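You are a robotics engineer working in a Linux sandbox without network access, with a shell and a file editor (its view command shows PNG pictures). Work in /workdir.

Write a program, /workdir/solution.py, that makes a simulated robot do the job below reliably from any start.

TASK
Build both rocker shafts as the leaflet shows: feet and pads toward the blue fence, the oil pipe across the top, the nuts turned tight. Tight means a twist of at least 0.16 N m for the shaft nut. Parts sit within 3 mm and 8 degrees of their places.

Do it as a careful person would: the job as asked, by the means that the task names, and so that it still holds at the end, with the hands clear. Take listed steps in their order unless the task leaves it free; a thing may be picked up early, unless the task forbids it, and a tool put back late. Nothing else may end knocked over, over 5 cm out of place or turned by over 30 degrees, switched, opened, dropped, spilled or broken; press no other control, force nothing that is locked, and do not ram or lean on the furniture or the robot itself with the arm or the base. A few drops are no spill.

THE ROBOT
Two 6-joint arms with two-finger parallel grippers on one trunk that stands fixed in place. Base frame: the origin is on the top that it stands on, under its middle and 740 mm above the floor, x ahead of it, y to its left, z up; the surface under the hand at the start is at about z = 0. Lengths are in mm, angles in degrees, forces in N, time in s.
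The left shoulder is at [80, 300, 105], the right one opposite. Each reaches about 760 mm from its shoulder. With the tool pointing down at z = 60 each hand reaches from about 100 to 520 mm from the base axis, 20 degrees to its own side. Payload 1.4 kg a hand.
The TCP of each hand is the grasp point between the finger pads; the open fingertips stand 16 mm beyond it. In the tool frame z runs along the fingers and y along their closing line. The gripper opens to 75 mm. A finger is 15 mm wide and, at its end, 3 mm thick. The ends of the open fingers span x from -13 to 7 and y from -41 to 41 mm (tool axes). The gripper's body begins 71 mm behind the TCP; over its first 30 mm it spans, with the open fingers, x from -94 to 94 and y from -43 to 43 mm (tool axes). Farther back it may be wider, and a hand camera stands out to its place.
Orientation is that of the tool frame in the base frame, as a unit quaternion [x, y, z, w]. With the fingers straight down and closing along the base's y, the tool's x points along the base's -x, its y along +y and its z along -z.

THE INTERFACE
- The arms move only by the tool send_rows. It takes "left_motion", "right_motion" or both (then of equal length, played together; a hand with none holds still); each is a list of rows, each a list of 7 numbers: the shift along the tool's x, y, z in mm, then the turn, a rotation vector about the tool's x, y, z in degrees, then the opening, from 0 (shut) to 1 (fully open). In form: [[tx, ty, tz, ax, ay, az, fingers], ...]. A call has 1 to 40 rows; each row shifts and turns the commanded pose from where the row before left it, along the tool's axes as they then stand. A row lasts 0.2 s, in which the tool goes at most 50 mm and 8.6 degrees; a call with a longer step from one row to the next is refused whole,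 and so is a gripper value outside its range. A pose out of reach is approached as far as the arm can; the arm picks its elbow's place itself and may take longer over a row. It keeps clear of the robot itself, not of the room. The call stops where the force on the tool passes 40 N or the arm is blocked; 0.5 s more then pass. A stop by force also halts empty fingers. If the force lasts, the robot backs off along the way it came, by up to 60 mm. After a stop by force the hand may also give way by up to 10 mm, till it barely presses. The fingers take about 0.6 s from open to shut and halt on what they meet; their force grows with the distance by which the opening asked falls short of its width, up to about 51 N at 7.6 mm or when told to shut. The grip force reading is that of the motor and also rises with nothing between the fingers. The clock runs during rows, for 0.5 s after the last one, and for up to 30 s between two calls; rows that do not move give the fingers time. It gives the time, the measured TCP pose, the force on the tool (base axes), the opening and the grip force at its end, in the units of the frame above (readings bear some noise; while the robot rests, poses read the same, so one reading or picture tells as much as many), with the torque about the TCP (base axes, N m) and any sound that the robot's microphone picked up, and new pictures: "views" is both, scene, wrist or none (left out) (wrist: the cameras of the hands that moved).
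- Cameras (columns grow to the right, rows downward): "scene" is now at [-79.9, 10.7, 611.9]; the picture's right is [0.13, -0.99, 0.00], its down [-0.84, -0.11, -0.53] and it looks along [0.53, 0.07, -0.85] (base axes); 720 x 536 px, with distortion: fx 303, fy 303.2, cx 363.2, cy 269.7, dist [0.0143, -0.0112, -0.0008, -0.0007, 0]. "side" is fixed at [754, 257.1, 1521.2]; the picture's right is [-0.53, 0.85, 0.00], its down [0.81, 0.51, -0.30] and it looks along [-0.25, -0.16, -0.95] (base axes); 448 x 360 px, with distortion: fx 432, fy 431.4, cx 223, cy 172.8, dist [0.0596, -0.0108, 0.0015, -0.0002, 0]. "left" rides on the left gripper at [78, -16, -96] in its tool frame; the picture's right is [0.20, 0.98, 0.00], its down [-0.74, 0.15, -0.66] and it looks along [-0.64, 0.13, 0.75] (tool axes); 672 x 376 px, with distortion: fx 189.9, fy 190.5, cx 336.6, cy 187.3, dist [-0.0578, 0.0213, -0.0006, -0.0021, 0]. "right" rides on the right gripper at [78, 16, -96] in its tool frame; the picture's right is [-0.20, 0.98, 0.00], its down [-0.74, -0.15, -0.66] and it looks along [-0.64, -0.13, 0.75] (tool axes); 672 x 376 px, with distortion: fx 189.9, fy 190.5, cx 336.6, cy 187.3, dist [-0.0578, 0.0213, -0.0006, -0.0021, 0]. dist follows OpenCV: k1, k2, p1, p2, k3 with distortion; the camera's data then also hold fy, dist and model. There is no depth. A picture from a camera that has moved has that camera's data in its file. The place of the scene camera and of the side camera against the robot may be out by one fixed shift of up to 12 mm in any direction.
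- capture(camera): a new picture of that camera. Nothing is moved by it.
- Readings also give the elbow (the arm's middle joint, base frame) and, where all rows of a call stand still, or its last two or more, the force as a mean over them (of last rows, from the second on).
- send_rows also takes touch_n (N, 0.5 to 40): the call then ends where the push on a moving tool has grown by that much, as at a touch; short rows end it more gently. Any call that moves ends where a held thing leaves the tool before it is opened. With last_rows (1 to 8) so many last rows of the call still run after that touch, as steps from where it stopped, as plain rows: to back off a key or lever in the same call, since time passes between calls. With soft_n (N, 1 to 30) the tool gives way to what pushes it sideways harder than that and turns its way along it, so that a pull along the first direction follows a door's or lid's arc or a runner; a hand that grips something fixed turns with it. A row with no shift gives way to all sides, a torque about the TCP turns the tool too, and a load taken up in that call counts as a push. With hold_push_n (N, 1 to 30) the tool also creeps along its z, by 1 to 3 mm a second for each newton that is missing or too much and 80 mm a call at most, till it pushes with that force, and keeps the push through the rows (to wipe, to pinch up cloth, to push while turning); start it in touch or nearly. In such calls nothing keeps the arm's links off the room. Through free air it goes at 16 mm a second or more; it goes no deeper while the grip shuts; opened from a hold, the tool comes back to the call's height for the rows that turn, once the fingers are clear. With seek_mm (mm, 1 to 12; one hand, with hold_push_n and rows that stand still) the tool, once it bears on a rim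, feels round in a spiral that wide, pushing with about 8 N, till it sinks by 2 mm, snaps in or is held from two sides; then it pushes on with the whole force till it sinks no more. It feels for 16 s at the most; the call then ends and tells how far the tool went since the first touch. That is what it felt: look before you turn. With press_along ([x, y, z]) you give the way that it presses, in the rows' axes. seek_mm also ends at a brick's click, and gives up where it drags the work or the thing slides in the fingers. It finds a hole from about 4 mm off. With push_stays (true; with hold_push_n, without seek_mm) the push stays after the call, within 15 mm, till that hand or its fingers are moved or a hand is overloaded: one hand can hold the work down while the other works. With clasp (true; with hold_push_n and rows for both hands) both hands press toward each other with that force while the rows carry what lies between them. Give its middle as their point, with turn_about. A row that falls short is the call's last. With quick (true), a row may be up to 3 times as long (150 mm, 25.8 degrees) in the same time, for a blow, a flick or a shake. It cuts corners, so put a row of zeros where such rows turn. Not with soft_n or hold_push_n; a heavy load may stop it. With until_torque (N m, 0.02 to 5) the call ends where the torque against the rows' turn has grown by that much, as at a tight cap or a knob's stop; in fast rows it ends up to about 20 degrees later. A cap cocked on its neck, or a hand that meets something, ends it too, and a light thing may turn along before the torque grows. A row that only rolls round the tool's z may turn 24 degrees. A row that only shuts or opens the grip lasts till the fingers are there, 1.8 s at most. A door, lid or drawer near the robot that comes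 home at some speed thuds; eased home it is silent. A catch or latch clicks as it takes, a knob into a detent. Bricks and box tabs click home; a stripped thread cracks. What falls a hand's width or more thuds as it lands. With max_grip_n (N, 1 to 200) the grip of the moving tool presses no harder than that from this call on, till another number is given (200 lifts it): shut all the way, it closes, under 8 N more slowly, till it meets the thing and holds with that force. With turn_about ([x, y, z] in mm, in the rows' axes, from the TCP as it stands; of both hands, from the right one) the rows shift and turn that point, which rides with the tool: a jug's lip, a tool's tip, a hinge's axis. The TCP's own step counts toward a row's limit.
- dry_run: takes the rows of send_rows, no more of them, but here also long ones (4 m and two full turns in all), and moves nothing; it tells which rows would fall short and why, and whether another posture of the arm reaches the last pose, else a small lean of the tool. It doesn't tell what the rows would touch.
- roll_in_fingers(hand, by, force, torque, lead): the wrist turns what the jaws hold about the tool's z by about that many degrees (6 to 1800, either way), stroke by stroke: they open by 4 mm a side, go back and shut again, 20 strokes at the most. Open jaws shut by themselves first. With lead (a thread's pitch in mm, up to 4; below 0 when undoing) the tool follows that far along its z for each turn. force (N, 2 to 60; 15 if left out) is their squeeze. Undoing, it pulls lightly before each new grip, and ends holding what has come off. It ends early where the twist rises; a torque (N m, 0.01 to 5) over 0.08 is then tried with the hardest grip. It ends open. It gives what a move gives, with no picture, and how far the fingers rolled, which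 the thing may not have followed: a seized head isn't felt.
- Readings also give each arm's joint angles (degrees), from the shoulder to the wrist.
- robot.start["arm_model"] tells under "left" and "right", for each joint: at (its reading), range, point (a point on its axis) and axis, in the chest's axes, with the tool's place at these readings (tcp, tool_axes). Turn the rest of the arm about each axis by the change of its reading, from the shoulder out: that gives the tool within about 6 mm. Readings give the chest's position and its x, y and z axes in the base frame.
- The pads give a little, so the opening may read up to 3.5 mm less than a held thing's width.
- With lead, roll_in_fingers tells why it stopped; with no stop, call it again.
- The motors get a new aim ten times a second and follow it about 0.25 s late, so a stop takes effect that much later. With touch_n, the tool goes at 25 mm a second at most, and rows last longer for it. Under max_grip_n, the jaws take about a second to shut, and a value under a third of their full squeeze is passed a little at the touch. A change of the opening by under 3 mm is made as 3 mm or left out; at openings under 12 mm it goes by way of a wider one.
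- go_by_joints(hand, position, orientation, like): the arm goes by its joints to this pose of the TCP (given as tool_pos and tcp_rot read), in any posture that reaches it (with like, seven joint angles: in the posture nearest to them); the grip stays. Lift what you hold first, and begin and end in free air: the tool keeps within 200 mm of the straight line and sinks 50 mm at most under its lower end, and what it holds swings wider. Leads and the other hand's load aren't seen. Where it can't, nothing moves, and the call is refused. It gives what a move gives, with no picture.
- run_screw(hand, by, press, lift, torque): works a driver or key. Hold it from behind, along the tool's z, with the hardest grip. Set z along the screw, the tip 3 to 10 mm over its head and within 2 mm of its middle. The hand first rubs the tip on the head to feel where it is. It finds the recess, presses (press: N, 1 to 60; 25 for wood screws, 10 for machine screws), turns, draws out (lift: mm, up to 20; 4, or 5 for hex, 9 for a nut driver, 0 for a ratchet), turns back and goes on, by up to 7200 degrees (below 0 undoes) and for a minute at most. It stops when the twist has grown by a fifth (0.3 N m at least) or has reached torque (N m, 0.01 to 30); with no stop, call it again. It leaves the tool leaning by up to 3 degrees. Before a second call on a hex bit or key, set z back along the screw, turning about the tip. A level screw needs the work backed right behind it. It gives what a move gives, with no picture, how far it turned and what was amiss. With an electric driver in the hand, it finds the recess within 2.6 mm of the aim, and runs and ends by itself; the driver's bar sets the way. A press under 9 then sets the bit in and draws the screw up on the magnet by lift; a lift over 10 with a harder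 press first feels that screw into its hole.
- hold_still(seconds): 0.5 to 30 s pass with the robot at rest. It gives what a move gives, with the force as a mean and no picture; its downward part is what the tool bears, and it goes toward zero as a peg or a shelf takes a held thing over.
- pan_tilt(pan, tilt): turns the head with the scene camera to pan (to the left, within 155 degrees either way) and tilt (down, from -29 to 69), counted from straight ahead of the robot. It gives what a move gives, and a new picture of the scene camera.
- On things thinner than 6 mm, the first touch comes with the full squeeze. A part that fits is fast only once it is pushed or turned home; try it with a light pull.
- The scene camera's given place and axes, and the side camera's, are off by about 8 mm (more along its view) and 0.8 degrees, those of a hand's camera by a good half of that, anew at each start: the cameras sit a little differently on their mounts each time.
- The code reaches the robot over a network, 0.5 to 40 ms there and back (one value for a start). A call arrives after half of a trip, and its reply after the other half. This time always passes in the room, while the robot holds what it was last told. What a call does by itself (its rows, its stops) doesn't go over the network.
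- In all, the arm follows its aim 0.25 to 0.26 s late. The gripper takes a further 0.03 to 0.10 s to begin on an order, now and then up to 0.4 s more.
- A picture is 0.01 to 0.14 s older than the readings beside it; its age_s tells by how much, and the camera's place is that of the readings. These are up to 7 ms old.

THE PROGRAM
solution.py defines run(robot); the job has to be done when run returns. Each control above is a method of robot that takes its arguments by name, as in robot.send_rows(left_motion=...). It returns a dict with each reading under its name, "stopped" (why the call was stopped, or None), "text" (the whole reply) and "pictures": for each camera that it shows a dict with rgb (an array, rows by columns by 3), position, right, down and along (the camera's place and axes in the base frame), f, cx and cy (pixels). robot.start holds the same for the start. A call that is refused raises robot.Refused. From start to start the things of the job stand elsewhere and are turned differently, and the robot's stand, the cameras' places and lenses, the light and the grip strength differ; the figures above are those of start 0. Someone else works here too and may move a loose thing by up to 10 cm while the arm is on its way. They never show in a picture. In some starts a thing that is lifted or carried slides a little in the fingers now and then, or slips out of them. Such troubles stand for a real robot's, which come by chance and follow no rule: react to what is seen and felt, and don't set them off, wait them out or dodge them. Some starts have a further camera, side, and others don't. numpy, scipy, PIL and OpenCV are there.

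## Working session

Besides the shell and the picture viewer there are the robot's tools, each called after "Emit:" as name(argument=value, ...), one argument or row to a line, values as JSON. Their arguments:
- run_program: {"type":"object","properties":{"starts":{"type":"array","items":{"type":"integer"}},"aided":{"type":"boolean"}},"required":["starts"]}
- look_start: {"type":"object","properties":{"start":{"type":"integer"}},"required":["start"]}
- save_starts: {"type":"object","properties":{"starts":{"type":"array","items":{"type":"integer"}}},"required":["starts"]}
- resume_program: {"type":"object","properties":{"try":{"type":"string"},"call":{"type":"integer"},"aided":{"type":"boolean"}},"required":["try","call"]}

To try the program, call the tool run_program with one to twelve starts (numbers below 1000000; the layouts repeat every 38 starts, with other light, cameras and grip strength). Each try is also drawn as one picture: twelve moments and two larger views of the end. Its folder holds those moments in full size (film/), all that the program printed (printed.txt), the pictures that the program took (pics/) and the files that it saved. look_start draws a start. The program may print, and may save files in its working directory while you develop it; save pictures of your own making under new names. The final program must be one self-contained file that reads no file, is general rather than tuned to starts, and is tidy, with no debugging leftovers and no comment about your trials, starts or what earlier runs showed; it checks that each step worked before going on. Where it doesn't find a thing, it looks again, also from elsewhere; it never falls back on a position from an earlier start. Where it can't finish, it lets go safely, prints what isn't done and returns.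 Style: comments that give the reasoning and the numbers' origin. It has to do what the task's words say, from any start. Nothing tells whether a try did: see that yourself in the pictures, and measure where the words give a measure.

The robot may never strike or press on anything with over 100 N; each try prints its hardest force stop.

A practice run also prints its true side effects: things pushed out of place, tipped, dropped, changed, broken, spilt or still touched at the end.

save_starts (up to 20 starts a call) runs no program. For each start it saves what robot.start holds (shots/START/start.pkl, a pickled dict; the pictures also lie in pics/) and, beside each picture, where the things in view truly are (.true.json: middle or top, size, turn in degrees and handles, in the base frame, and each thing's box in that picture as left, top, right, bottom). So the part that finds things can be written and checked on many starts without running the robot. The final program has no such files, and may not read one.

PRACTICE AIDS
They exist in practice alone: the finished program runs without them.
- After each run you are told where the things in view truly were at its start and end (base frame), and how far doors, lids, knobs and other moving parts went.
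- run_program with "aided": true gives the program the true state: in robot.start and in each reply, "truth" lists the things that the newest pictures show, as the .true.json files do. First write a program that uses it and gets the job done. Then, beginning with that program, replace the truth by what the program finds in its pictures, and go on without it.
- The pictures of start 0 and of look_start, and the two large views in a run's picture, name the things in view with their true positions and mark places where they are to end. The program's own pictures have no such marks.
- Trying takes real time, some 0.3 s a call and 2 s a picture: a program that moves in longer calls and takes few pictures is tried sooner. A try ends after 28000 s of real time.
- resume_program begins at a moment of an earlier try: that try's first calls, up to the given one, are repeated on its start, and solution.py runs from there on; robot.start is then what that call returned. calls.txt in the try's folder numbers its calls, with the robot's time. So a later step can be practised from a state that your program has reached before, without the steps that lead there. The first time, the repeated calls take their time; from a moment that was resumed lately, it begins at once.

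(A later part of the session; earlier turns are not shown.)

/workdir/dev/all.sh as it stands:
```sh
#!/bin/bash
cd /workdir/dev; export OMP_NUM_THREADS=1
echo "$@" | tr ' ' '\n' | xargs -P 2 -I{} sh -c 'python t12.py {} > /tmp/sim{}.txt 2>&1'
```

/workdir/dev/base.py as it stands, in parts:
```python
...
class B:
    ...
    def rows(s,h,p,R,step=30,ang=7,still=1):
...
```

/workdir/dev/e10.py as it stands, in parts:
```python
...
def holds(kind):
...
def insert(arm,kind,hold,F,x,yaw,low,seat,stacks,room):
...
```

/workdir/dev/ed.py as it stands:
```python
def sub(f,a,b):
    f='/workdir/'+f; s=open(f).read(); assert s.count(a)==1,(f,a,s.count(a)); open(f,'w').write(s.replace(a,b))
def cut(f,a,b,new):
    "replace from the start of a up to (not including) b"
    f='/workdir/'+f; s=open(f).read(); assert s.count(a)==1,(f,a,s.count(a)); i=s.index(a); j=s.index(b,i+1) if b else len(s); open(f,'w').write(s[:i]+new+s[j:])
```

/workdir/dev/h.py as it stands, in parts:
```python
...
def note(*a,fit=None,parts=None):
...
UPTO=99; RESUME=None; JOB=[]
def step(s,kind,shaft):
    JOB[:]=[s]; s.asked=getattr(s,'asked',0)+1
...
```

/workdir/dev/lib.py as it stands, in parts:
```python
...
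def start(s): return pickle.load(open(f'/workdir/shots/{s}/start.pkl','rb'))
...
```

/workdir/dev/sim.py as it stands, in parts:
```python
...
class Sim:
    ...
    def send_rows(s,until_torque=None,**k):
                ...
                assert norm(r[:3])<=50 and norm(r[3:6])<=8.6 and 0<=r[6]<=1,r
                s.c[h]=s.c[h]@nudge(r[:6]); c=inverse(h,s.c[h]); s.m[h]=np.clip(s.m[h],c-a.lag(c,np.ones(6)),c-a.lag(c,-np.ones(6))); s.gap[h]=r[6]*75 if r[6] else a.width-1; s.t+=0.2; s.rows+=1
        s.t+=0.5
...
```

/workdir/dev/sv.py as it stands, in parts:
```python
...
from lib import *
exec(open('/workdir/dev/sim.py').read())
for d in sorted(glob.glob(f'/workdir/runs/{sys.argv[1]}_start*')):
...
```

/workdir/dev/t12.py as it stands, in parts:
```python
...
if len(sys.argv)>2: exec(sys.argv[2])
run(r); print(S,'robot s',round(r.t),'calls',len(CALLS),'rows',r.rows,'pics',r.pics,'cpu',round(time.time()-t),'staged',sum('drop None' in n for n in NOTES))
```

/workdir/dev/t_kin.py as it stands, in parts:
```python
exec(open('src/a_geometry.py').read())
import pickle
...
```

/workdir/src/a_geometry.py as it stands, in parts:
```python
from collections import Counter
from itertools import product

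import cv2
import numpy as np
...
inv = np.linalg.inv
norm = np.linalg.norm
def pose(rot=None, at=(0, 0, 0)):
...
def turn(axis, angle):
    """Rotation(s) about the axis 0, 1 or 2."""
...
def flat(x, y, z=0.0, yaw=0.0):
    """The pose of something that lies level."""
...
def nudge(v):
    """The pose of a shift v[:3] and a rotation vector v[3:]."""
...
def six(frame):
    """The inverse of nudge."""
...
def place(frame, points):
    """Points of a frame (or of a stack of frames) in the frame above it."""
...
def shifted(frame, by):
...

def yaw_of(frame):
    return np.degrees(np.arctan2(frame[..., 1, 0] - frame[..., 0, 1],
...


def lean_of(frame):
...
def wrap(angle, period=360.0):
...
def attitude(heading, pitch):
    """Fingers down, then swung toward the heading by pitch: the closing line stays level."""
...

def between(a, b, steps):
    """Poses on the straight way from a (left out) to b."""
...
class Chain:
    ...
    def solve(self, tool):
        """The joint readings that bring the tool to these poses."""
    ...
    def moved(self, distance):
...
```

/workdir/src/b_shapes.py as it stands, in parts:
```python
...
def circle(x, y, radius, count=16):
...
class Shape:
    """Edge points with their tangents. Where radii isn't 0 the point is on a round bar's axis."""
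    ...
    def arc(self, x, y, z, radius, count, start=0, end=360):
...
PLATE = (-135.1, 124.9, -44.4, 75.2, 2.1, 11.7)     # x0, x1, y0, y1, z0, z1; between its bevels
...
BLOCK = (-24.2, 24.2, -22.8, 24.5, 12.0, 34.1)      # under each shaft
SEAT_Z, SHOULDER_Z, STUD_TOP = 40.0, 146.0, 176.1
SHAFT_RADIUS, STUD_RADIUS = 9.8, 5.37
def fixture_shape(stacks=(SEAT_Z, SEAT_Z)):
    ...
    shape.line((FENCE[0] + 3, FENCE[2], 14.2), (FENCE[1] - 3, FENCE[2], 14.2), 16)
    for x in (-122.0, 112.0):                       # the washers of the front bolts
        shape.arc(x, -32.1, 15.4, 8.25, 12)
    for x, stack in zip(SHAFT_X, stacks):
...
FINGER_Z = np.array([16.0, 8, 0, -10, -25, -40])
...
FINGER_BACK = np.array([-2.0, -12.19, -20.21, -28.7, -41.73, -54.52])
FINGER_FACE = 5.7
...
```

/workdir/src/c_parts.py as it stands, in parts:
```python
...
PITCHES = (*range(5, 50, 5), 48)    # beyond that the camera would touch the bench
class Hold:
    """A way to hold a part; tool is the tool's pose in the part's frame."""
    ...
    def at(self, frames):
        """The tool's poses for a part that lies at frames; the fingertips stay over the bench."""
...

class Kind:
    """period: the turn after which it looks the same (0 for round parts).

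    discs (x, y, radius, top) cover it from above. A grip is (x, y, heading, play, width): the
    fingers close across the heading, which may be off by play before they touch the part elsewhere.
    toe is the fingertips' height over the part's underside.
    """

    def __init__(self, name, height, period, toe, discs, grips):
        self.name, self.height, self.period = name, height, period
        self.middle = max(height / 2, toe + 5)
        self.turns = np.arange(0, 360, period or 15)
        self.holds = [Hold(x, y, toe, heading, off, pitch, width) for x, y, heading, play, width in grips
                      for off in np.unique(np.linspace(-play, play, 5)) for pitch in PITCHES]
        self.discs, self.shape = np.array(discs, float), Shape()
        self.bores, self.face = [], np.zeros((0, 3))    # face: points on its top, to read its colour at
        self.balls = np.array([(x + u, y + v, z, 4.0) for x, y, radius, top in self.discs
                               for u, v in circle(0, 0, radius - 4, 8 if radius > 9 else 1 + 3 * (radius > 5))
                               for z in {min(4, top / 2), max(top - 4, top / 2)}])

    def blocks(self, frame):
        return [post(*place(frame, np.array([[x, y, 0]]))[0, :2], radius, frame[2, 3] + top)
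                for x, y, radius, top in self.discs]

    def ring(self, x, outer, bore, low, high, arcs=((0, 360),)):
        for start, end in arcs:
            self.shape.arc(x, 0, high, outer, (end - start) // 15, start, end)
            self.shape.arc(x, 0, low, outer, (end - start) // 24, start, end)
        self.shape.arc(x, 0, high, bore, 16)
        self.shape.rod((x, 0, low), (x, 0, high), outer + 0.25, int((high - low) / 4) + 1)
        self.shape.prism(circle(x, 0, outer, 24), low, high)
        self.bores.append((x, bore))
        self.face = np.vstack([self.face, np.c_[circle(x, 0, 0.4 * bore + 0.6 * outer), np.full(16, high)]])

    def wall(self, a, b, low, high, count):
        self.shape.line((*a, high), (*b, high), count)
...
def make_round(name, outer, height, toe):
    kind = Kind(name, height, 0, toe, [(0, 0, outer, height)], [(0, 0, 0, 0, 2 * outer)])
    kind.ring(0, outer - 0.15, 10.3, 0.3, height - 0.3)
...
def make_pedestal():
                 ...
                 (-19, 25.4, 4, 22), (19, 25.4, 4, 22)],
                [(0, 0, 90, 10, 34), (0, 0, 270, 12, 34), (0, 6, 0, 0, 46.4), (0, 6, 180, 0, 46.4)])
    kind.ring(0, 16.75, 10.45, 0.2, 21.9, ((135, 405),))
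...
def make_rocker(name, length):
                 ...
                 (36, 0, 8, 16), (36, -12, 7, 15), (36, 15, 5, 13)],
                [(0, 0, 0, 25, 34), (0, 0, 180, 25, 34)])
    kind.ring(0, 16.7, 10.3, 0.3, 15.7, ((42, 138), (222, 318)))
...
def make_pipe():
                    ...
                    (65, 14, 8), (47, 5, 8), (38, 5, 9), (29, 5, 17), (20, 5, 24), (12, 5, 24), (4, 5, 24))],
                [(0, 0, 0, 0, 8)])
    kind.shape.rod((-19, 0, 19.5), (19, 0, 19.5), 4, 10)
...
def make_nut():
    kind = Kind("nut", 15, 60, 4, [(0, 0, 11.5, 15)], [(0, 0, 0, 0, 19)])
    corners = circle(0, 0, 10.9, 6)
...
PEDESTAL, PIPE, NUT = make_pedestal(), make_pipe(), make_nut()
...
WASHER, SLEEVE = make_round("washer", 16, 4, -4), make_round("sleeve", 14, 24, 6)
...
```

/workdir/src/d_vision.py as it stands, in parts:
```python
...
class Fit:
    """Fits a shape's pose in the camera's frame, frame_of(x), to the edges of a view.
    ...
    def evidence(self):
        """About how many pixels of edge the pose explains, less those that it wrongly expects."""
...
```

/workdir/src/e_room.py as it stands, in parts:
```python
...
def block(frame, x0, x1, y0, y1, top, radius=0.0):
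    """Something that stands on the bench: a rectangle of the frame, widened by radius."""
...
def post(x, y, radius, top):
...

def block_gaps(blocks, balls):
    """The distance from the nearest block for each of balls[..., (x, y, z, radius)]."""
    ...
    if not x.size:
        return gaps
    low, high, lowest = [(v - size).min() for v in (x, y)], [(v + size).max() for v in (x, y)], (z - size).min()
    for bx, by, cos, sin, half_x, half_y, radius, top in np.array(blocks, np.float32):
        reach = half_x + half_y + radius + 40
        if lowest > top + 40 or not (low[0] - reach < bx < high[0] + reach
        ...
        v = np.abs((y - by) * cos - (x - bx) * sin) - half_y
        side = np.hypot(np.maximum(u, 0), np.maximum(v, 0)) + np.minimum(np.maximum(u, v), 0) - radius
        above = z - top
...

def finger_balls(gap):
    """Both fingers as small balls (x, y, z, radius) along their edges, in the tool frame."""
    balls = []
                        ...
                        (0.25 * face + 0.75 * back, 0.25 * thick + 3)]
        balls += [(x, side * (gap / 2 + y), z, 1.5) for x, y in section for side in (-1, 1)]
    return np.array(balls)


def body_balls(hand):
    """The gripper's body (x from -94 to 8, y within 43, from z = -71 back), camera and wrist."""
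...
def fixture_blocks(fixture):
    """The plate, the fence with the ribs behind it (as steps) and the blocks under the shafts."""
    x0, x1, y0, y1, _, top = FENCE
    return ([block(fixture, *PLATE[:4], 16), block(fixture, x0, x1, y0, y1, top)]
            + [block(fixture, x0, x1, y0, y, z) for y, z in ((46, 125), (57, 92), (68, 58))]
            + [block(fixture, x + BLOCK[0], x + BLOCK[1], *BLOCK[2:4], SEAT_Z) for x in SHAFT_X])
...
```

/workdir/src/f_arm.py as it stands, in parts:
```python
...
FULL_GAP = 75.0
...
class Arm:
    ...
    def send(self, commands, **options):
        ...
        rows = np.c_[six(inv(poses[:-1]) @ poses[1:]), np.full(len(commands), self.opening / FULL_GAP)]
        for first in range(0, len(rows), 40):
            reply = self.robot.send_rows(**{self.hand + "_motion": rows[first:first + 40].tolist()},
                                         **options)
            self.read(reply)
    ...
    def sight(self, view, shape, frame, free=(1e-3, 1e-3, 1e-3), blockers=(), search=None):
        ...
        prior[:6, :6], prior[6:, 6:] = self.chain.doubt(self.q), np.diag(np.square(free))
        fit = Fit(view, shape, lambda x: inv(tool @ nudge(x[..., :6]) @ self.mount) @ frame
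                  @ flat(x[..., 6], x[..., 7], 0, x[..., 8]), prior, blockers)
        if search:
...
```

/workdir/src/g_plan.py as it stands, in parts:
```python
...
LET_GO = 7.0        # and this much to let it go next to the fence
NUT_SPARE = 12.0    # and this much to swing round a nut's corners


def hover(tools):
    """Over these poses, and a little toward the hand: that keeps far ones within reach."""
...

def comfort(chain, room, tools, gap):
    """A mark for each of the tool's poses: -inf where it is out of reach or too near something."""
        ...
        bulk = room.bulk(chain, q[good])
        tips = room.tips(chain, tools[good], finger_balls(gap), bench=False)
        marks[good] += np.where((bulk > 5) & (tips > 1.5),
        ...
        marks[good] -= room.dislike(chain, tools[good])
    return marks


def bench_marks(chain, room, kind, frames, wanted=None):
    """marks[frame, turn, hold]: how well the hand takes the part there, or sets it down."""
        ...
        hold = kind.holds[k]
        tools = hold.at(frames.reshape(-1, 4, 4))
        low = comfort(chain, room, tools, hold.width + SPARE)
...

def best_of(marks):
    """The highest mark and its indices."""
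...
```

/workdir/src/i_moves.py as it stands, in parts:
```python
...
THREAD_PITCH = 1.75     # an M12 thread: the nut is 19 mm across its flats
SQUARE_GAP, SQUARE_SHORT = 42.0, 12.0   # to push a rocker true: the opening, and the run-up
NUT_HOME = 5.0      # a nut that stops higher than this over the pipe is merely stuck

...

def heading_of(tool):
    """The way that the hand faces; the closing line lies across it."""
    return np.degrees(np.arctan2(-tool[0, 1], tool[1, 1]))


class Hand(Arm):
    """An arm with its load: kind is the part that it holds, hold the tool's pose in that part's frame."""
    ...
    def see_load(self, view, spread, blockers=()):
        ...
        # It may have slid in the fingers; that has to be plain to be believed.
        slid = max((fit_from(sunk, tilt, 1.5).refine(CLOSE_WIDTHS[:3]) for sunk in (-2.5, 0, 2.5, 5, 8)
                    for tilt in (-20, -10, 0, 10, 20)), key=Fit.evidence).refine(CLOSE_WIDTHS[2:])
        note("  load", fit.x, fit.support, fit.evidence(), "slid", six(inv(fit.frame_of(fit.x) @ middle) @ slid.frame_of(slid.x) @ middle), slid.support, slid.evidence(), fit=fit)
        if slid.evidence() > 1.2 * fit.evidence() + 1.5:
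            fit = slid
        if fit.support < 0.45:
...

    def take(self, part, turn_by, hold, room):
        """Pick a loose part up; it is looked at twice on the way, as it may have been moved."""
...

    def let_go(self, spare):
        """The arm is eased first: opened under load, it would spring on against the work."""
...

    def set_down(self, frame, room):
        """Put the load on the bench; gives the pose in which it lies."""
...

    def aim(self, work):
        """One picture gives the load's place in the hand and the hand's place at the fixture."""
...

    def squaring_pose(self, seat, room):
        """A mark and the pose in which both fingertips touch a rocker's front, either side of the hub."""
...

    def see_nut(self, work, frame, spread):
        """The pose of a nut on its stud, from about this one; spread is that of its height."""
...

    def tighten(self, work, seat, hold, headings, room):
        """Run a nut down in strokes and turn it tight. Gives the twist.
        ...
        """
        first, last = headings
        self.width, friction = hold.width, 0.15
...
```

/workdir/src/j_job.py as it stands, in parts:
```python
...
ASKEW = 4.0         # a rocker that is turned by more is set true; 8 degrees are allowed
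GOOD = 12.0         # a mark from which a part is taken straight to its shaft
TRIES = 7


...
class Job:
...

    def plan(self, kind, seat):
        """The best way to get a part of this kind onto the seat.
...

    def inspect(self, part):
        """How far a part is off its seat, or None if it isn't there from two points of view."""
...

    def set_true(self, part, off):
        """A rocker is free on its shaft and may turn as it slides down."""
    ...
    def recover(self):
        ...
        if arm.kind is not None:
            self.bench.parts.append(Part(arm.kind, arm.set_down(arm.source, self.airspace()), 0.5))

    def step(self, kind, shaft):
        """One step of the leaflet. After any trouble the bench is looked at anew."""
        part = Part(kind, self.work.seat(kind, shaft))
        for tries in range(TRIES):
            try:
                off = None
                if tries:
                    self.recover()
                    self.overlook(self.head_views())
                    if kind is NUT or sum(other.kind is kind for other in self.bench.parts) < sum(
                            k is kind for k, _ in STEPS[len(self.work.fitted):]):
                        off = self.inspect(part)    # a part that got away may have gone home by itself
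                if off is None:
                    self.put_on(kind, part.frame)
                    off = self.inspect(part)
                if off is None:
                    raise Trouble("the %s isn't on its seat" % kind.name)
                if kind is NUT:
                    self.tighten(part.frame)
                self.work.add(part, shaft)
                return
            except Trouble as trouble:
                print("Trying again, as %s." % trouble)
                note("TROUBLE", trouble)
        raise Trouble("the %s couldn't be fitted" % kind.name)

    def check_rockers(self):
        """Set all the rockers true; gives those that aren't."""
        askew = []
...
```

```bash
cd /workdir/dev; cp -r ../src /tmp/src_ctx6; cat > /tmp/e1.py <<'EOF'
import sys; sys.path.insert(0,'/workdir/dev')
from ed import *
# ---- geometry
sub('src/a_geometry.py','''def yaw_of(frame):''','''def slid(frame, x, y, yaw):
    """The frame, shifted over the bench and turned about the upright through its origin."""
    spot = pose(at=frame[:3, 3])
    return spot @ flat(x, y, 0, yaw) @ inv(spot) @ frame


def lowest(frames, balls):
    """The height of the lowest of a frame's balls (x, y, z, radius)."""
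    return (frames[..., 2, :3] @ balls[:, :3].T - balls[:, 3]).min(-1) + frames[..., 2, 3]


def yaw_of(frame):''')
# ---- parts
cut('src/c_parts.py','class Kind:','    def ring(','''class Kind:
    """period: the turn after which it looks the same (0 for round parts).

    discs (x, y, radius, top) cover it from above. A grip is (x, y, heading, play, width): the
    fingers close across the heading, which may be off by play before they touch the part elsewhere.
    toe is the fingertips' height over the part's underside. pinches (x, y, z, heading, roll, width)
    are all the lines along which fingers could close on it, if only to shift it on the bench.
    """

    def __init__(self, name, height, period, toe, discs, grips, pinches):
        self.name, self.height, self.period = name, height, period
        self.middle = max(height / 2, toe + 5)
        self.turns = np.arange(0, 360, period or 15)
        self.holds = [Hold(x, y, toe, heading, off, pitch, width) for x, y, heading, play, width in grips
                      for off in np.unique(np.linspace(-play, play, 5)) for pitch in PITCHES]
        self.discs, self.pinches, self.shape = np.array(discs, float), np.array(pinches, float), Shape()
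        self.bores, self.face = [], np.zeros((0, 3))    # face: points on its top, to read its colour at
        self.balls = np.array([(x + u, y + v, z, size) for x, y, radius, top in self.discs
                               for size in [min(4, top / 2)] for z in {size, top - size}
                               for u, v in circle(0, 0, radius - size, 8 if radius > 9 else 1 + 3 * (radius > 5))])

    def blocks(self, frame):
        """Posts that cover it, however it lies."""
        x, y, radius, top = self.discs.T
        cos, sin = abs(frame[2, 2]), norm(frame[2, :2])
        return [post(u, v, r + sin * h, w + cos * h + sin * r)
                for (u, v, w), r, h in zip(place(frame, np.c_[x, y, top / 2]), radius, top / 2)]

    def gaps(self, balls):
        """How far balls of its own frame keep from it; below 0 inside."""
        x, y, radius, top = self.discs.T
        side = np.hypot(balls[..., :1] - x, balls[..., 1:2] - y) - radius
        return corner_gap(side, np.abs(balls[..., 2:3] - top / 2) - top / 2).min(-1) - balls[..., 3]

''')
sub('src/c_parts.py','''[(0, 0, outer, height)], [(0, 0, 0, 0, 2 * outer)])''','''[(0, 0, outer, height)], [(0, 0, 0, 0, 2 * outer)],
                [(0, 0, height / 2, 0, 0, 2 * outer)])''')
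sub('src/c_parts.py','''(0, 6, 180, 0, 46.4)])''','''(0, 6, 180, 0, 46.4)],
                [(0, 0, 11, 90, 0, 34), (0, 6, 11, 0, 0, 46.4)])''')
sub('src/c_parts.py','''(0, 0, 180, 25, 34)])''','''(0, 0, 180, 25, 34)],
                [(0, 0, 8, heading, 0, 34) for heading in (-20, 0, 20)]
                + [(-34, 0, 8, 0, 0, 15), (pad, 5.5, 8, 0, 0, 17.5), (22, 0, 8, 0, 0, 17),
                   (-22, 0, 8, 0, 90, 13), (0, 0, 8, 0, 90, 16)])''')
sub('src/c_parts.py','''                [(0, 0, 0, 0, 8)])''','''                [(0, 0, 0, 0, 8)],
                [(x, 0, z, 0, roll, 8) for x, z in ((0, 19.5), (42, 4)) for roll in range(0, 180, 20)]
                + [(65, 0, 4, heading, 0, 27.5) for heading in (-40, -20, 0, 20, 40)])''')
sub('src/c_parts.py','''[(0, 0, 0, 0, 19)])''','''[(0, 0, 0, 0, 19)], [(0, 0, 8, 0, 0, 19)])''')
# ---- room
sub('src/e_room.py','''def block_gaps(''','''def corner_gap(a, b):
    """The signed distance from a corner, for points that lie a and b outside its two faces."""
    return np.hypot(np.maximum(a, 0), np.maximum(b, 0)) + np.minimum(np.maximum(a, b), 0)


def block_gaps(''')
cut('src/e_room.py','''        side = np.hypot(np.maximum(u, 0)''','''    return gaps


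def finger_balls''','''        gaps = np.minimum(gaps, corner_gap(corner_gap(u, v) - radius, z - top) - size)
''')
sub('src/e_room.py','''def finger_balls(gap):
    """Both fingers as small balls (x, y, z, radius) along their edges, in the tool frame."""''','''def shut_fingers():
    """Both fingers as small balls (x, y, z, radius) along their edges, in the tool frame."""''')
sub('src/e_room.py','''(x, side * (gap / 2 + y), z, 1.5) for x, y in section for side in (-1, 1)]
    return np.array(balls)
''','''(x, side * y, z, 1.5) for x, y in section for side in (-1, 1)]
    return np.array(balls)


FINGERS = shut_fingers()


def finger_balls(gap, balls=FINGERS):
    """Balls of the shut fingers at this opening, or at each of these openings."""
    return balls + np.sign(balls[:, 1:2]) * np.multiply.outer(gap, [[0, 0.5, 0, 0]])
''')
sub('src/e_room.py','''    """The plate, the fence with the ribs behind it (as steps) and the blocks under the shafts."""''','''    """The plate and its bolts, the fence with the ribs behind it (as steps), the shafts' blocks."""''')
sub('src/e_room.py','''[block(fixture, *PLATE[:4], 16), block(fixture, x0, x1, y0, y1, top)]
''','''[block(fixture, *PLATE[:4], PLATE[5]), block(fixture, x0, x1, y0, y1, top)]
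            + [block(fixture, x, x, y, y, 22, 8.5) for x in BOLT_X for y in BOLT_Y]
''')
sub('src/b_shapes.py','''SEAT_Z, SHOULDER_Z''','''BOLT_X, BOLT_Y = (-122.0, 112.0), (-32.1, 63.0)
SEAT_Z, SHOULDER_Z''')
sub('src/b_shapes.py','''    for x in (-122.0, 112.0):                       # the washers of the front bolts
        shape.arc(x, -32.1, 15.4, 8.25, 12)''','''    for x in BOLT_X:                                # the washers of the front bolts
        shape.arc(x, BOLT_Y[0], 15.4, 8.25, 12)''')
# ---- plan
cut('src/g_plan.py','def hover(','def comfort(','''def above(tools, height):
    """These poses, raised in the plane between the fingers, so that they pass the part."""
    way = (0, 0, 1) - tools[..., 2, 1:2] * tools[..., :3, 1]
    return shifted(tools, height * way / way[..., 2:])


def hover(tools):
    """Over these poses, and a little toward the hand: that keeps far ones within reach."""
    return shifted(above(tools, HOVER), -15 * tools[..., :3, 2] * (1, 1, 0))


''')
sub('src/g_plan.py','''finger_balls(gap), bench=False)''','''finger_balls(gap[good] if np.ndim(gap) else gap), bench=False)''')
sub('src/g_plan.py','''def bench_marks(''','''def visit_marks(chain, room, tools, gap):
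    """How well the hand comes down to these poses."""
    marks = comfort(chain, room, tools, gap)
    good = np.isfinite(marks)
    marks[good] = np.minimum(marks[good], comfort(chain, room, hover(tools[good]), gap[good] if np.ndim(gap) else gap))
    return marks


def bench_marks(''')
cut('src/g_plan.py','''        tools = hold.at(frames.reshape(-1, 4, 4))''','''    return marks


def shaft_marks''','''        low = visit_marks(chain, room, hold.at(frames.reshape(-1, 4, 4)), hold.width + SPARE)
        marks[..., k] = low.reshape(frames.shape[:2]) - hold.awkward
''')
s=open('/workdir/src/g_plan.py').read()
open('/workdir/src/g_plan.py','w').write(s+'''

PADS = np.array([(x, side * 0.01, z, 0) for side in (-1, 1) for x in (3, -3) for z in (14.5, 9)])


class Pinches:
    """Rough holds on a part as it lies, drawn at random. They only have to shift it on the bench, so
    the hand may lean any way and come skewed: the closing fingers turn the part square.

    tools are the tool's poses in the part's frame before the fingers close, held those after it.
    """

    def __init__(self, part, count=40000):
        kind, draw = part.kind, np.random.default_rng(0)
        x, y, z, heading, roll, width = kind.pinches[draw.integers(len(kind.pinches), size=count)].T
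        lines = flat(0, 0, 0, draw.choice(kind.turns, count)) @ flat(x, y, z, heading) @ pose(turn(0, roll))
        skews = draw.normal(size=(count, 3)) * (15, 0, 35) * draw.random((count, 1))
        square = lines @ nudge(np.c_[0 * skews, skews]) @ inv(lines)
        tools = part.frame @ square @ lines @ pose(at=(0, 0, 0), rot=turn(1, draw.uniform(0, 360, count)) @ turn(
            2, draw.choice((0, 180), count))) @ pose(at=(0, 0, -10))
        down = tools[:, 2, 2] < -0.5
        tools, square, skews, width, off = tools[down], square[down], skews[down], width[down], np.hypot(x, y)[down]
        gaps = np.minimum(width + draw.choice((12, 20, 36), len(width)), FULL_GAP)
        ground = max(0, lowest(part.frame, kind.balls)) + draw.uniform(0.5, 3, len(width))
        tools = inv(part.frame) @ above(tools, np.maximum(0, ground - finger_height(tools, gaps))[:, None])
        # How deep the pads of the shallower finger would be in the part, 4 mm on from the touch.
        bite = -kind.gaps(carried(tools, finger_balls(width - 8, PADS))).reshape(-1, 2, 4).min(2).max(1)
        k = np.flatnonzero(bite > 1.4)[:5000]
        clear = np.min([kind.gaps(carried(tools[k], finger_balls(gaps[k], balls))).min(1)
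                        for balls in np.array_split(FINGERS, 8)], 0)
        marks = (np.minimum(clear - 6, 0) + 2 * np.minimum(bite[k] - 3.5, 0) - np.abs(skews[k]) @ (0.15, 0, 0.12)
                 - off[k] / 20)
        k, self.marks = k[clear > 2], marks[clear > 2]
        self.tools, self.held, self.gaps = tools[k], inv(square[k]) @ tools[k], gaps[k]


def finger_height(tools, gaps):
    return lowest(tools, FINGERS) - gaps / 2 * np.abs(tools[:, 2, 1])


def best_shift(chain, room, part, pinches, spots, onward):
    """The best way to bring a part to one of the spots, whose marks are onward: its mark, the pinch's
    number and the part's pose as it is let go.

    A part that has tipped over is put down as nearly upright as the hand can, and falls the rest.
    """
    draw = np.random.default_rng(0)
    taken = pinches.marks + visit_marks(chain, room, part.frame @ pinches.tools, pinches.gaps)
    if not np.isfinite(taken).any() or not len(spots):
        return -np.inf, None, None
    k = draw.choice(np.flatnonzero(np.isfinite(taken)), 30000)
    tilts = draw.uniform(0, lean_of(part.frame), len(k))
    axes = turn(2, draw.uniform(0, 360, len(k)))[..., 0]
    rests = nudge(np.c_[0 * axes, axes * tilts[:, None]])
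    rests[:, 2, 3] -= lowest(rests, part.kind.balls)
    drops = np.maximum(0, 0.5 - finger_height(rests @ pinches.held[k], pinches.gaps[k]))
    rests[:, 2, 3] += drops
    tools, costs = rests @ pinches.held[k], 0.3 * tilts + 0.5 * drops
    fit = (lowest(tools, body_balls(chain.hand)) > 7) & (tools[:, 2, 2] < -0.25) & (np.abs(tools[:, 2, 1]) < 0.85)
    n = draw.choice(np.argsort(np.where(fit, costs - taken[k], np.inf))[:min(1000, fit.sum())], 8000)
    j = draw.integers(len(spots), size=len(n))
    goals = spots[j] @ flat(0, 0, 0, draw.choice(part.kind.turns, len(n))) @ rests[n]
    stages = np.array([taken[k[n]], visit_marks(chain, room, goals @ pinches.held[k[n]], pinches.gaps[k[n]]),
                       onward[j]])
    mark, best = best_of(stages.min(0) + 0.1 * stages.sum(0) - costs[n])
    return mark, k[n[best]], goals[best]
''')
# ---- moves
cut('src/i_moves.py','    def take(self','    def let_go(','''    def reach_for(self, part, tool_at, gap, room):
        """Bring the open fingers round a loose part, to tool_at(its pose); gives that pose. The part
        is looked at twice on the way, as it may have been moved."""
        kind, frame = part.kind, part.frame
        upright = lean_of(frame) < 1
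        self.travel(self.chain.solve(hover(tool_at(frame))), room)
        self.grip(gap)
        for near in (False, True):
            view = self.look()
            spread, turned = (1.5, 2) if near else (6, 12 if kind is NUT else 6)
            fit = self.sight(view, kind.shape, frame, (spread, spread, turned if kind.period or not upright else 1e-3),
                             search=CLOSE_SEARCH if near else ((3, 3000, 1.2), (1.5, 1500, 0.4)))
            # From near by, the top is seen too flat to tell its colour.
            doubt = upright and not near and colour_doubt(
                Part(kind, view.frame @ fit.frame_of(fit.x)), view, against_bench(view))
            note("  see", kind.name, fit.x, fit.support, "colour", doubt, fit=fit)
            if fit.support < FOUND or doubt > 0.35:
                raise Trouble("the %s isn't where it was" % kind.name)
            frame = self.learn(fit)
            target = tool_at(frame)
            if not near:
                self.glide(above(target, 24), above(target, 2))
            if self.tool[2, 3] > target[2, 3] + (7 if near else 16):
                raise Trouble("the fingers met something beside the %s" % kind.name)
            self.settle(target, 1.5 if self.tool[2, 3] > target[2, 3] - 1 else 1.0)
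        note("  grasp off", six(inv(target) @ self.tool))
        return frame

    def pick_up(self, kind, hold, width=None):
        """Shut the fingers and lift; with no width, any that they meet will do."""
        self.grip(0)
        note("  gap", self.gap)
        self.hold, self.width = hold, width or max(self.gap + 1, 8)
        if not self.grips():
            raise Trouble("the fingers missed the %s" % kind.name)
        self.kind, self.source = kind, self.part
        self.glide(shifted(self.tool, (0, 0, 20)), hover(self.tool))

    def take(self, part, turn_by, hold, room):
        frame = self.reach_for(Part(part.kind, part.frame @ flat(0, 0, 0, turn_by)), hold.at,
                               min(FULL_GAP, hold.width + SPARE), room)
        # The closing fingers push the part to the middle between them.
        grasp = inv(frame) @ self.tool
        self.pick_up(part.kind, grasp @ pose(at=(0, (inv(grasp) @ hold.middle)[1], 0)), hold.width)
        self.see_load(self.look(), 1.5)

    def shift(self, part, pinches, k, goal, room):
        """Move a part on the bench by a rough hold; gives the pose in which it should lie then."""
        self.reach_for(part, lambda frame: frame @ pinches.tools[k], pinches.gaps[k], room)
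        self.pick_up(part.kind, pinches.held[k])
        return self.set_down(goal, room, pinches.gaps[k] - self.width)

''')
cut('src/i_moves.py','    def set_down(','    def aim(','''    def set_down(self, frame, room, spare=SPARE):
        """Put the load down; gives its pose as it is let go."""
        target = frame @ self.hold
        self.travel(self.chain.solve(hover(target)), room, self.load_balls())
        self.glide(shifted(target, (0, 0, 24)), shifted(target, (0, 0, 7)))
        if frame is self.source:    # that may be on the rack, whose ridges are only 10 mm wide
            self.settle(shifted(target, (0, 0, 5)), 1.0)
        self.glide(shifted(target, (0, 0, -3)), stride=5)
        lies = self.part
        note("  set down", six(inv(frame) @ lies))
        if lies[2, 3] > frame[2, 3] + 12 and frame is not self.source:
            raise Trouble("something is in the way on the bench")
        self.let_go(spare)
        self.glide(above(self.tool, 24), hover(self.tool), stride=12)
        return lies

''')
sub('src/f_arm.py','''        fit = Fit(view, shape, lambda x: inv(tool @ nudge(x[..., :6]) @ self.mount) @ frame
                  @ flat(x[..., 6], x[..., 7], 0, x[..., 8]), prior, blockers)''','''        fit = Fit(view, shape, lambda x: inv(tool @ nudge(x[..., :6]) @ self.mount)
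                  @ slid(frame, x[..., 6], x[..., 7], x[..., 8]), prior, blockers)''')
sub('src/i_moves.py','''        slid = max((fit_from''','''        loose = max((fit_from''')
sub('src/i_moves.py','''                    for tilt in (-20, -10, 0, 10, 20)), key''','''                     for tilt in (-20, -10, 0, 10, 20)), key''')
sub('src/i_moves.py','''@ slid.frame_of(slid.x) @ middle), slid.support, slid.evidence(), fit=fit)
        if slid.evidence() > 1.2 * fit.evidence() + 1.5:
            fit = slid''','''@ loose.frame_of(loose.x) @ middle), loose.support, loose.evidence(), fit=fit)
        if loose.evidence() > 1.2 * fit.evidence() + 1.5:
            fit = loose''')
# ---- job
cut('src/j_job.py','    def plan(self','    def inspect(','''    def plan_fit(self, part, seat, shaft):
        """The best way to take a part straight to its seat; shaft holds each arm's shaft_marks.

        Gives a mark, the arm, the turn that it takes the part by, the hold, the pose on the shaft and
        the drop.
        """
        kind, ways = part.kind, [(-np.inf,)]
        for arm, (fits, drops) in shaft.items() if lean_of(part.frame) < 1 else ():
            marks = bench_marks(arm.chain, self.room(part), kind, part.frame[None], fits.max(0))[0]
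            if kind is WASHER and part.frame[2, 3] > 0:
                # The rack runs along the fence; closing aslant would pinch it.
                marks[np.abs(wrap(kind.turns + yaw_of(inv(seat) @ part.frame), 90)) > 18] = -np.inf
            mark, k = best_of(marks.max(0) + fits.max(0) + (arm is self.busy))
            i = fits[:, k].argmax()
            ways.append((mark, arm, kind.turns[marks[:, k].argmax()], kind.holds[k],
                         seat @ flat(0, 0, 0, kind.turns[i]), drops[i, k]))
        return max(ways, key=first)

    def plan_shift(self, part, shaft):
        """The best way to move a part to where it can be taken well: a mark, the arm, the pinches,
        the number of the one to use, and the goal."""
        kind, room, pinches = part.kind, self.room(part), Pinches(part)
        spots = self.free_spots(kind, part, 150 if len(kind.turns) < 3 else 40)
        onward = np.max([(bench_marks(arm.chain, room, kind, spots, fits.max(0)) + fits.max(0)).max((1, 2))
                         for arm, (fits, _) in shaft.items()], 0)
        best = np.argsort(-onward)[:30]
        ways = [(*best_shift(arm.chain, room, part, pinches, spots[best], onward[best]), arm) for arm in shaft]
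        mark, k, goal, arm = max(ways, key=first)
        return mark - SHIFT_COST, arm, pinches, k, goal

    # Doing.
    def put_on(self, kind, seat):
        """Bring a part to its shaft, by way of a better place on the bench where that is needed."""
        for _ in range(6):
            self.survey(kind)
            parts = [part for part in self.bench.parts if part.kind is kind]
            if not parts:
                raise Trouble("no %s is in sight" % kind.name)
            parts = [part for part in parts if part.trust >= min(1, max(other.trust for other in parts))]
            shaft = {arm: shaft_marks(arm.chain, self.room(), kind, seat) for arm in self.arms.values()}
            ideal = max(fits.max() for fits, _ in shaft.values())
            if not np.isfinite(ideal):
                raise Trouble("the seat of the %s can't be reached" % kind.name)
            shaft = {arm: (fits - ideal, drops) for arm, (fits, drops) in shaft.items()}
            ways = [(*self.plan_fit(part, seat, shaft), part, True) for part in parts]
            note("plan", kind.name, [round(w[0]) if np.isfinite(w[0]) else None for w in ways])
            if max(ways, key=first)[0] < GOOD:
                ways += [(*self.plan_shift(part, shaft), part, False) for part in parts]
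            mark, *way, part, direct = max(ways, key=first)
            if not np.isfinite(mark):
                raise Trouble("no %s can be reached" % kind.name)
            self.bench.parts.remove(part)
            if direct:
                arm, turn_by, hold, goal, drop = way
                note("  chosen", mark, arm.hand, part.frame[:2, 3], "pitch", hold.pitch, "heading", heading_of(hold.tool), "to", goal[:2, 3], yaw_of(goal), "drop", drop)
                self.use(arm).take(part, turn_by, hold, self.airspace())
                return arm.thread(self.work, goal, drop, self.airspace())
            arm, *way = way
            note("  shift", mark, arm.hand, part.frame[:2, 3], "lean", lean_of(part.frame), "tool", (part.frame @ way[0].tools[way[1]])[2, :3].round(2), "at", way[0].tools[way[1]][:3, 3], "skew", six(way[0].tools[way[1]] @ inv(way[0].held[way[1]]))[3:], "gap", way[0].gaps[way[1]], "to", way[2][:3, 3], "lean", lean_of(way[2]))
            lies = self.use(arm).shift(part, *way, self.airspace())
            self.bench.parts.append(Part(kind, flat(*lies[:2, 3], 0, yaw_of(lies)), 0.7))
        raise Trouble("the %s can't be got into a good grip" % kind.name)

''')
sub('src/j_job.py','''GOOD = 12.0         # a mark from which a part is taken straight to its shaft
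TRIES = 7
''','''GOOD = 13.0         # a mark from which a part is taken straight to its shaft; the best is 25
SHIFT_COST = 12.0   # what shifting it first takes off the mark
TRIES = 10
first = itemgetter(0)
''')
sub('src/a_geometry.py','''from itertools import product
''','''from itertools import product
from operator import itemgetter
''')
sub('src/i_moves.py','''        first, last = headings''','''        start, end = headings''')
s=open('/workdir/src/i_moves.py').read(); i=s.index('        start, end = headings'); import re
s=s[:i]+re.sub(r'\blast\b(?! bit)','end',re.sub(r'\bfirst\b','start',s[i:])); open('/workdir/src/i_moves.py','w').write(s)
sub('src/f_arm.py','''        for first in range(0, len(rows), 40):
            reply = self.robot.send_rows(**{self.hand + "_motion": rows[first:first + 40].tolist()},
                                         **options)''','''        for k in range(0, len(rows), 40):
            reply = self.robot.send_rows(**{self.hand + "_motion": rows[k:k + 40].tolist()}, **options)''')
sub('src/j_job.py','''            self.bench.parts.append(Part(arm.kind, arm.set_down(arm.source, self.airspace()), 0.5))''','''            arm.set_down(arm.source, self.airspace())''')
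sub('dev/sim.py',"if r[6] else a.width-1;","if r[6] else getattr(a,'expect',a.width)-1;")
open('/workdir/dev/sim.py','a').write('''    _pick=Hand.pick_up
    def pick(a,kind,hold,width=None): a.expect=a.width=width or 17; _pick(a,kind,hold,width); del a.expect
    Hand.pick_up=pick
    _sv=Job.survey
    def survey(j,kind=None):
        for p in j.bench.parts: p.trust=1.3
        _sv(j,kind)
    Job.survey=survey
''')
sub('dev/t12.py',"sum('drop None' in n for n in NOTES)","sum('  shift' in n for n in NOTES)")
EOF
python /tmp/e1.py; export OMP_NUM_THREADS=1; time ./all.sh 0 1; cat /tmp/sim0.txt /tmp/sim1.txt; grep -h -E "shift|TROUBLE|plan" /tmp/notes0.txt /tmp/notes1.txt | cut -c1-220
```

```text
A nut is tight, at 0.50 N m.
A nut is tight, at 0.50 N m.
0 robot s 1394 calls 604 rows 5393 pics 132 cpu 72 staged 6
A nut is tight, at 0.50 N m.
A nut is tight, at 0.50 N m.
1 robot s 1385 calls 609 rows 5333 pics 132 cpu 60 staged 6
  27 p5   plan pedestal [None, None, None, None]
  27 p5     shift 20.15 right [ 555.8 -180.5] lean 0.00 tool [-0.3  0.  -0.9] at [-3.1  6.  20.5] skew [0.  0.  0.1] gap 58.40 to [197.7  77.1   0. ] lean 0.00
  38 p5   plan pedestal [None, None, None, 25]
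  58 p5   plan pedestal [None, None, 21]
  77 p5   plan washer [24, 24, 24, 24]
  94 p5   plan washer [26, 26, 26]
 111 p5   plan inlet rocker [None, 14]
 130 p5   plan exhaust rocker [None, 12]
 130 p5     shift 16.66 left [282.5 250.2] lean 0.00 tool [ 0.3  0.  -1. ] at [ 2.8 -0.  18.4] skew [ 0. -0.  0.] gap 54.00 to [362.  341.3   0. ] lean 0.00
 141 p5   plan exhaust rocker [None, 23]
 157 p5   plan sleeve [22, 24]
 174 p5   plan sleeve [25]
 191 p5   plan inlet rocker [None]
 191 p5     shift 17.66 left [584.4 -15.4] lean 0.00 tool [-0.6  0.  -0.8] at [ 5.9 -1.4 18. ] skew [-1.7  0.6  4. ] gap 46.00 to [389.7 352.2   0. ] lean 0.00
 204 p5   plan inlet rocker [24]
 219 p5   plan exhaust rocker [None]
 219 p5     shift 17.48 right [102.8 155.5] lean 0.00 tool [-0.   0.2 -1. ] at [ 0.  -3.1 24.3] skew [10.7  0.   0.2] gap 70.00 to [ 294.7 -153.1    0. ] lean 0.00
 232 p5   plan exhaust rocker [24]
 247 p5   plan washer [23, 23]
 265 p5   plan washer [26]
 279 p5   plan pedestal [None, None]
 279 p5     shift 19.95 left [ 132.3 -136. ] lean 0.00 tool [-0.4 -0.  -0.9] at [ 0.   4.3 20. ] skew [ 0.   0.  -0.1] gap 70.00 to [346.4 370.8   0. ] lean 0.00
 292 p5   plan pedestal [None, 26]
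 307 p5   plan pedestal [None]
 307 p5     shift 19.92 left [ 176.9 -225.2] lean 0.00 tool [-0.6 -0.  -0.8] at [-6.1  6.  18.9] skew [-0.1  0.   0. ] gap 75.00 to [225.1  39.3   0. ] lean 0.00
 318 p5   plan pedestal [24]
 335 p5   plan pipe [26]
 354 p5   plan nut [21, 21]
 475 p5   plan nut [23]
  27 p5   plan pedestal [None, 24, None, 14]
  47 p5   plan pedestal [None, None, 24]
  66 p5   plan washer [24, 24, 24, 24]
  82 p5   plan washer [26, 26, 26]
  99 p5   plan inlet rocker [None, None]
  99 p5     shift 16.65 left [264.7 415.9] lean 0.00 tool [-0.2  0.  -1. ] at [ 1.9  0.  17.8] skew [-0.  -0.  -0.1] gap 54.00 to [425.1 334.7   0. ] lean 0.00
 112 p5   plan inlet rocker [None, 23]
 129 p5   plan exhaust rocker [None, None]
 129 p5     shift 16.65 right [124.5  78.8] lean 0.00 tool [-0.2  0.  -1. ] at [-1.9 -0.  17.8] skew [0.1 0.  0.1] gap 54.00 to [ 319.2 -159.6    0. ] lean 0.00
 143 p5   plan exhaust rocker [None, 22]
 161 p5   plan sleeve [26, 19]
 177 p5   plan sleeve [21]
 197 p5   plan inlet rocker [None]
 197 p5     shift 16.61 left [533.8  54.1] lean 0.00 tool [-0.4 -0.2 -0.9] at [-4.9 -0.1 22.9] skew [-8.4 -3.1 10.5] gap 70.00 to [418.  347.5   0. ] lean 0.00
 210 p5   plan inlet rocker [24]
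 225 p5   plan exhaust rocker [None]
 225 p5     shift 17.75 left [286.3 288.9] lean 0.00 tool [ 0. -0. -1.] at [-0.  -0.  18.4] skew [0.1 0.  0.2] gap 70.00 to [412.6 320.6   0. ] lean 0.00
 236 p5   plan exhaust rocker [24]
 250 p5   plan washer [22, 22]
 270 p5   plan washer [26]
 284 p5   plan pedestal [None, None]
 284 p5     shift 20.49 right [268.4 143. ] lean 0.00 tool [-0.6 -0.  -0.8] at [-0.   5.7 19.2] skew [-0.   0.   0.1] gap 46.00 to [183.2 -18.2   0. ] lean 0.00
 295 p5   plan pedestal [None, 25]
 312 p5   plan pedestal [None]
 312 p5     shift 19.23 right [ 231.7 -270.7] lean 0.00 tool [ 0.4 -0.  -0.9] at [ 3.6  6.  20.3] skew [-0.4 -0.  -1. ] gap 58.40 to [ 327.3 -364.4    0. ] lean 0.00
 325 p5   plan pedestal [26]
 340 p5   plan pipe [25]
 359 p5   plan nut [20, 20]
 480 p5   plan nut [21]
real	1m12.662s
user	2m10.432s
sys	0m0.900s
```

```bash
cd /workdir/dev; cat > /tmp/e2.py <<'EOF'
import sys; sys.path.insert(0,'/workdir/dev')
from ed import *
cut('src/i_moves.py','    def squaring_pose(','    def see_nut(','''    def push(self, work, tool, start, gap, airspace):
        """Push a part on its shaft with the fingertips, from the pose start to a little beyond tool."""
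        way = tool[:3, 3] - start[:3, 3]
        self.grip(PASSING_GAP)
        self.travel(self.chain.solve(stand_off(start)), airspace)
        work.sight(self, self.look())
        self.glide(start)
        self.settle(start, 1.2)
        self.grip(gap)
        self.glide(shifted(tool, 4 * way / norm(way)), stride=4)
        note("  push", 180 - lean_of(tool), six(inv(tool) @ self.tool), self.force)
        self.glide(start, stand_off(start))

''')
cut('src/i_moves.py','SQUARE_GAP, SQUARE_SHORT','NUT_HOME','')
cut('src/i_moves.py','def heading_of(','class Hand(','')
sub('src/a_geometry.py','''def between(''','''def heading_of(tool):
    """The way that the hand faces; the closing line lies across it."""
    return np.degrees(np.arctan2(-tool[..., 0, 1], tool[..., 1, 1]))


def between(''')
sub('src/g_plan.py','''def best_of(''','''def stand_off(tools):
    """These poses, drawn back level from the shaft."""
    return shifted(tools, -35 * turn(2, heading_of(tools))[..., 0])


def squaring(seat):
    """Ways to push a rocker true: the poses in which both fingertips touch its front, either side of
    the hub, those to start from, and the opening."""
    back = np.c_[FINGER_BACK, 0 * FINGER_Z, FINGER_Z]
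    tools = []
    for rot in attitude(90, np.arange(25, 60, 5.0)):
        # The tips reach 9 mm down the rocker's side, which stands 8.7 mm before the shaft.
        edge = back @ rot.T
        reach = np.interp(edge[0, 2] + np.array([0, 9]), edge[:, 2], edge[:, 1]).max()
        tools.append(seat @ pose(rot, (0, -8.7 - reach, 5 - edge[0, 2])))
    return np.array(tools), shifted(np.array(tools), -12 * seat[:3, 1]), PASSING_GAP


def pressing(seat, kind, along):
    """The same to press a part down, with the fingertips astride the shaft, along mm beyond its axis."""
    heading, pitch = (grid.ravel() for grid in np.meshgrid(np.arange(30, 151, 15.0), np.arange(25, 60, 5.0)))
    rots = attitude(heading, pitch)
    tools = seat @ pose(rots, (0, 0, kind.height) + along * turn(2, heading)[..., 0]
                        - rots @ (FINGER_FACE, 0, FINGER_Z[0]))
    # From as high as it can hang, but not from where the tips could land on the shaft's shoulder.
    rise = np.clip(SHOULDER_Z - 3 - seat[2, 3] - kind.height, 14, 50)
    return tools, shifted(tools, (0, 0, rise)), 2 * SHAFT_RADIUS + 3.4


def best_of(''')
sub('src/g_plan.py','''round a nut's corners
''','''round a nut's corners
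PASSING_GAP = 42.0  # the opening with which they pass either side of a hub
''')
cut('src/j_job.py','    def set_true(','    def tighten(','''    def push(self, tools, starts, gap):
        """Push a part on its shaft, in the best of these ways."""
        def marks(arm):
            poses = (starts, stand_off(starts)) + (tools,) * (gap < PASSING_GAP)
            return np.min([comfort(arm.chain, self.room(), at, max(gap, 30)) for at in poses], 0)

        mark, k, arm = max(((*best_of(marks(arm) + 3 * (arm is self.busy)), arm) for arm in self.arms.values()),
                           key=first)
        if not np.isfinite(mark):
            raise Trouble("the fingers can't get at the shaft")
        self.use(arm).push(self.work, tools[k], starts[k], gap, self.airspace())

    def bring_home(self, part):
        """A part that slides down its shaft may cock and hang there. Gives how far off its seat it ends."""
        off = self.inspect(part)
        for along in (0, -6, 6) if part.kind not in (PIPE, NUT) else ():
            if off is None:
                self.push(*pressing(part.frame, part.kind, along))
                off = self.inspect(part)
        if off is None:
            raise Trouble("the %s isn't on its seat" % part.kind.name)
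        return off

    def set_true(self, part, off):
        """A rocker is free on its shaft and may turn as it slides down."""
        for _ in range(3):
            if off is not None and abs(off[3]) > ASKEW:
                self.push(*squaring(part.frame))
                off = self.inspect(part)
        return off

''')
cut('src/j_job.py','    def step(','    def check_rockers(','''    def step(self, kind, shaft):
        """One step of the leaflet. After any trouble the bench is looked at anew."""
        part, on = Part(kind, self.work.seat(kind, shaft)), False
        needed = sum(k is kind for k, _ in STEPS[len(self.work.fitted):])
        for tries in range(TRIES):
            try:
                if tries:
                    self.recover()
                    self.overlook(self.head_views())
                    # A part that is missing from the bench may have gone home by itself.
                    on = (sum(other.kind is kind and other.trust >= 0.8 for other in self.bench.parts) < needed
                          and self.inspect(part) is not None)
                    if not on:
                        self.survey(kind)
                        on = sum(other.kind is kind for other in self.bench.parts) < needed
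                if not on:
                    self.put_on(kind, part.frame)
                self.bring_home(part)
                if kind is NUT:
                    self.tighten(part.frame)
                self.work.add(part, shaft)
                return
            except Trouble as trouble:
                print("Trying again, as %s." % trouble)
                note("TROUBLE", trouble)
        raise Trouble("the %s couldn't be fitted" % kind.name)

''')
EOF
python /tmp/e2.py; grep -n "SQUARE_" ../src/*.py; cat > e17.py <<'EOF'
RESUME=('024_start22',122)
UPTO=4
def put_on(s,kind,seat,_p=Job.put_on):
    if len(s.work.fitted)==2:
        a=s.busy=s.arms['left']; s.bench.parts.remove(min([p for p in s.bench.parts if p.kind is WASHER],key=lambda p:norm(p.frame[:2,3]-(451.6,-131.2))))
        a.read(s.robot.start); a.opening=a.gap; return
    _p(s,kind,seat)
Job.put_on=put_on
EOF
./mk2.sh h.py e17.py; sed -n 138,150p ../runs/024_start22/calls.txt | cut -c1-200
```

```text
138 322.1 s send_rows
139 322.1 s capture
140 328.4 s send_rows
141 330.6 s send_rows
142 332.7 s send_rows
143 333.4 s go_by_joints
144 334.5 s send_rows
145 337.5 s send_rows
146 342.4 s send_rows
147 343.5 s send_rows
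148 343.5 s capture
149 346.4 s send_rows
150 346.4 s capture
```

Emit:
resume_program(
  try="024_start22",
  call=145,
)

```text
start 22: the program ran to its end; ended at 448 s after 56 calls; force stops 0; side effects: none; picture: runs/025_start22/film.png
truly, at the start (base frame, mm): shaft pedestal middle [308.0, -217.0, 11.0], turned -1.0 degrees; thrust washer middle [450.0, -77.0, 14.0], turned -90.0 degrees; inlet rocker middle [194.0, 219.0, 8.0], turned 15.0 degrees; spacer sleeve middle [354.0, -79.0, 12.0], turned 33.0 degrees; inlet rocker middle [343.0, 319.0, 8.0], turned -137.0 degrees; thrust washer middle [450.0, -139.0, 14.0], turned -90.0 degrees; shaft pedestal middle [504.0, -358.0, 11.0], turned -19.0 degrees; shaft pedestal middle [609.0, -93.0, 11.0], turned 107.0 degrees; thrust washer middle [450.0, -201.0, 14.0], turned -90.0 degrees; exhaust rocker middle [379.0, 596.0, 8.0], turned -12.0 degrees; spacer sleeve middle [527.0, 67.0, 12.0], turned -103.0 degrees; exhaust rocker middle [423.0, 441.0, 8.0], turned -10.0 degrees; thrust washer middle [450.0, -263.0, 14.0], turned -90.0 degrees; shaft pedestal middle [62.0, -143.0, 11.0], turned -15.0 degrees; oil pipe middle [183.0, -48.0, 12.0], turned 138.0 degrees; shaft nut middle [329.0, 429.0, 8.0], turned 17.0 degrees
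truly, at the end (base frame, mm): shaft pedestal middle [366.0, 35.0, 51.0], turned -90.0 degrees; thrust washer middle [360.0, 35.0, 64.0], turned -162.0 degrees; inlet rocker middle [194.0, 219.0, 8.0], turned 15.0 degrees; spacer sleeve middle [354.0, -79.0, 12.0], turned 33.0 degrees; inlet rocker middle [343.0, 319.0, 8.0], turned -137.0 degrees; thrust washer middle [360.0, 165.0, 64.0], turned -130.0 degrees; shaft pedestal middle [366.0, 165.0, 51.0], turned -90.0 degrees; shaft pedestal middle [609.0, -93.0, 11.0], turned 107.0 degrees; thrust washer middle [450.0, -201.0, 14.0], turned -90.0 degrees; exhaust rocker middle [379.0, 596.0, 8.0], turned -12.0 degrees; spacer sleeve middle [527.0, 67.0, 12.0], turned -103.0 degrees; exhaust rocker middle [423.0, 441.0, 8.0], turned -10.0 degrees; thrust washer middle [450.0, -263.0, 14.0], turned -90.0 degrees; shaft pedestal middle [62.0, -143.0, 11.0], turned -15.0 degrees; oil pipe middle [183.0, -48.0, 12.0], turned 138.0 degrees; shaft nut middle [329.0, 429.0, 8.0], turned 17.0 degrees
Stopped, as enough. Not fitted: inlet rocker, exhaust rocker, sleeve, sleeve, inlet rocker, exhaust rocker, washer, washer, pedestal, pedestal, pipe, nut, nut.
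```

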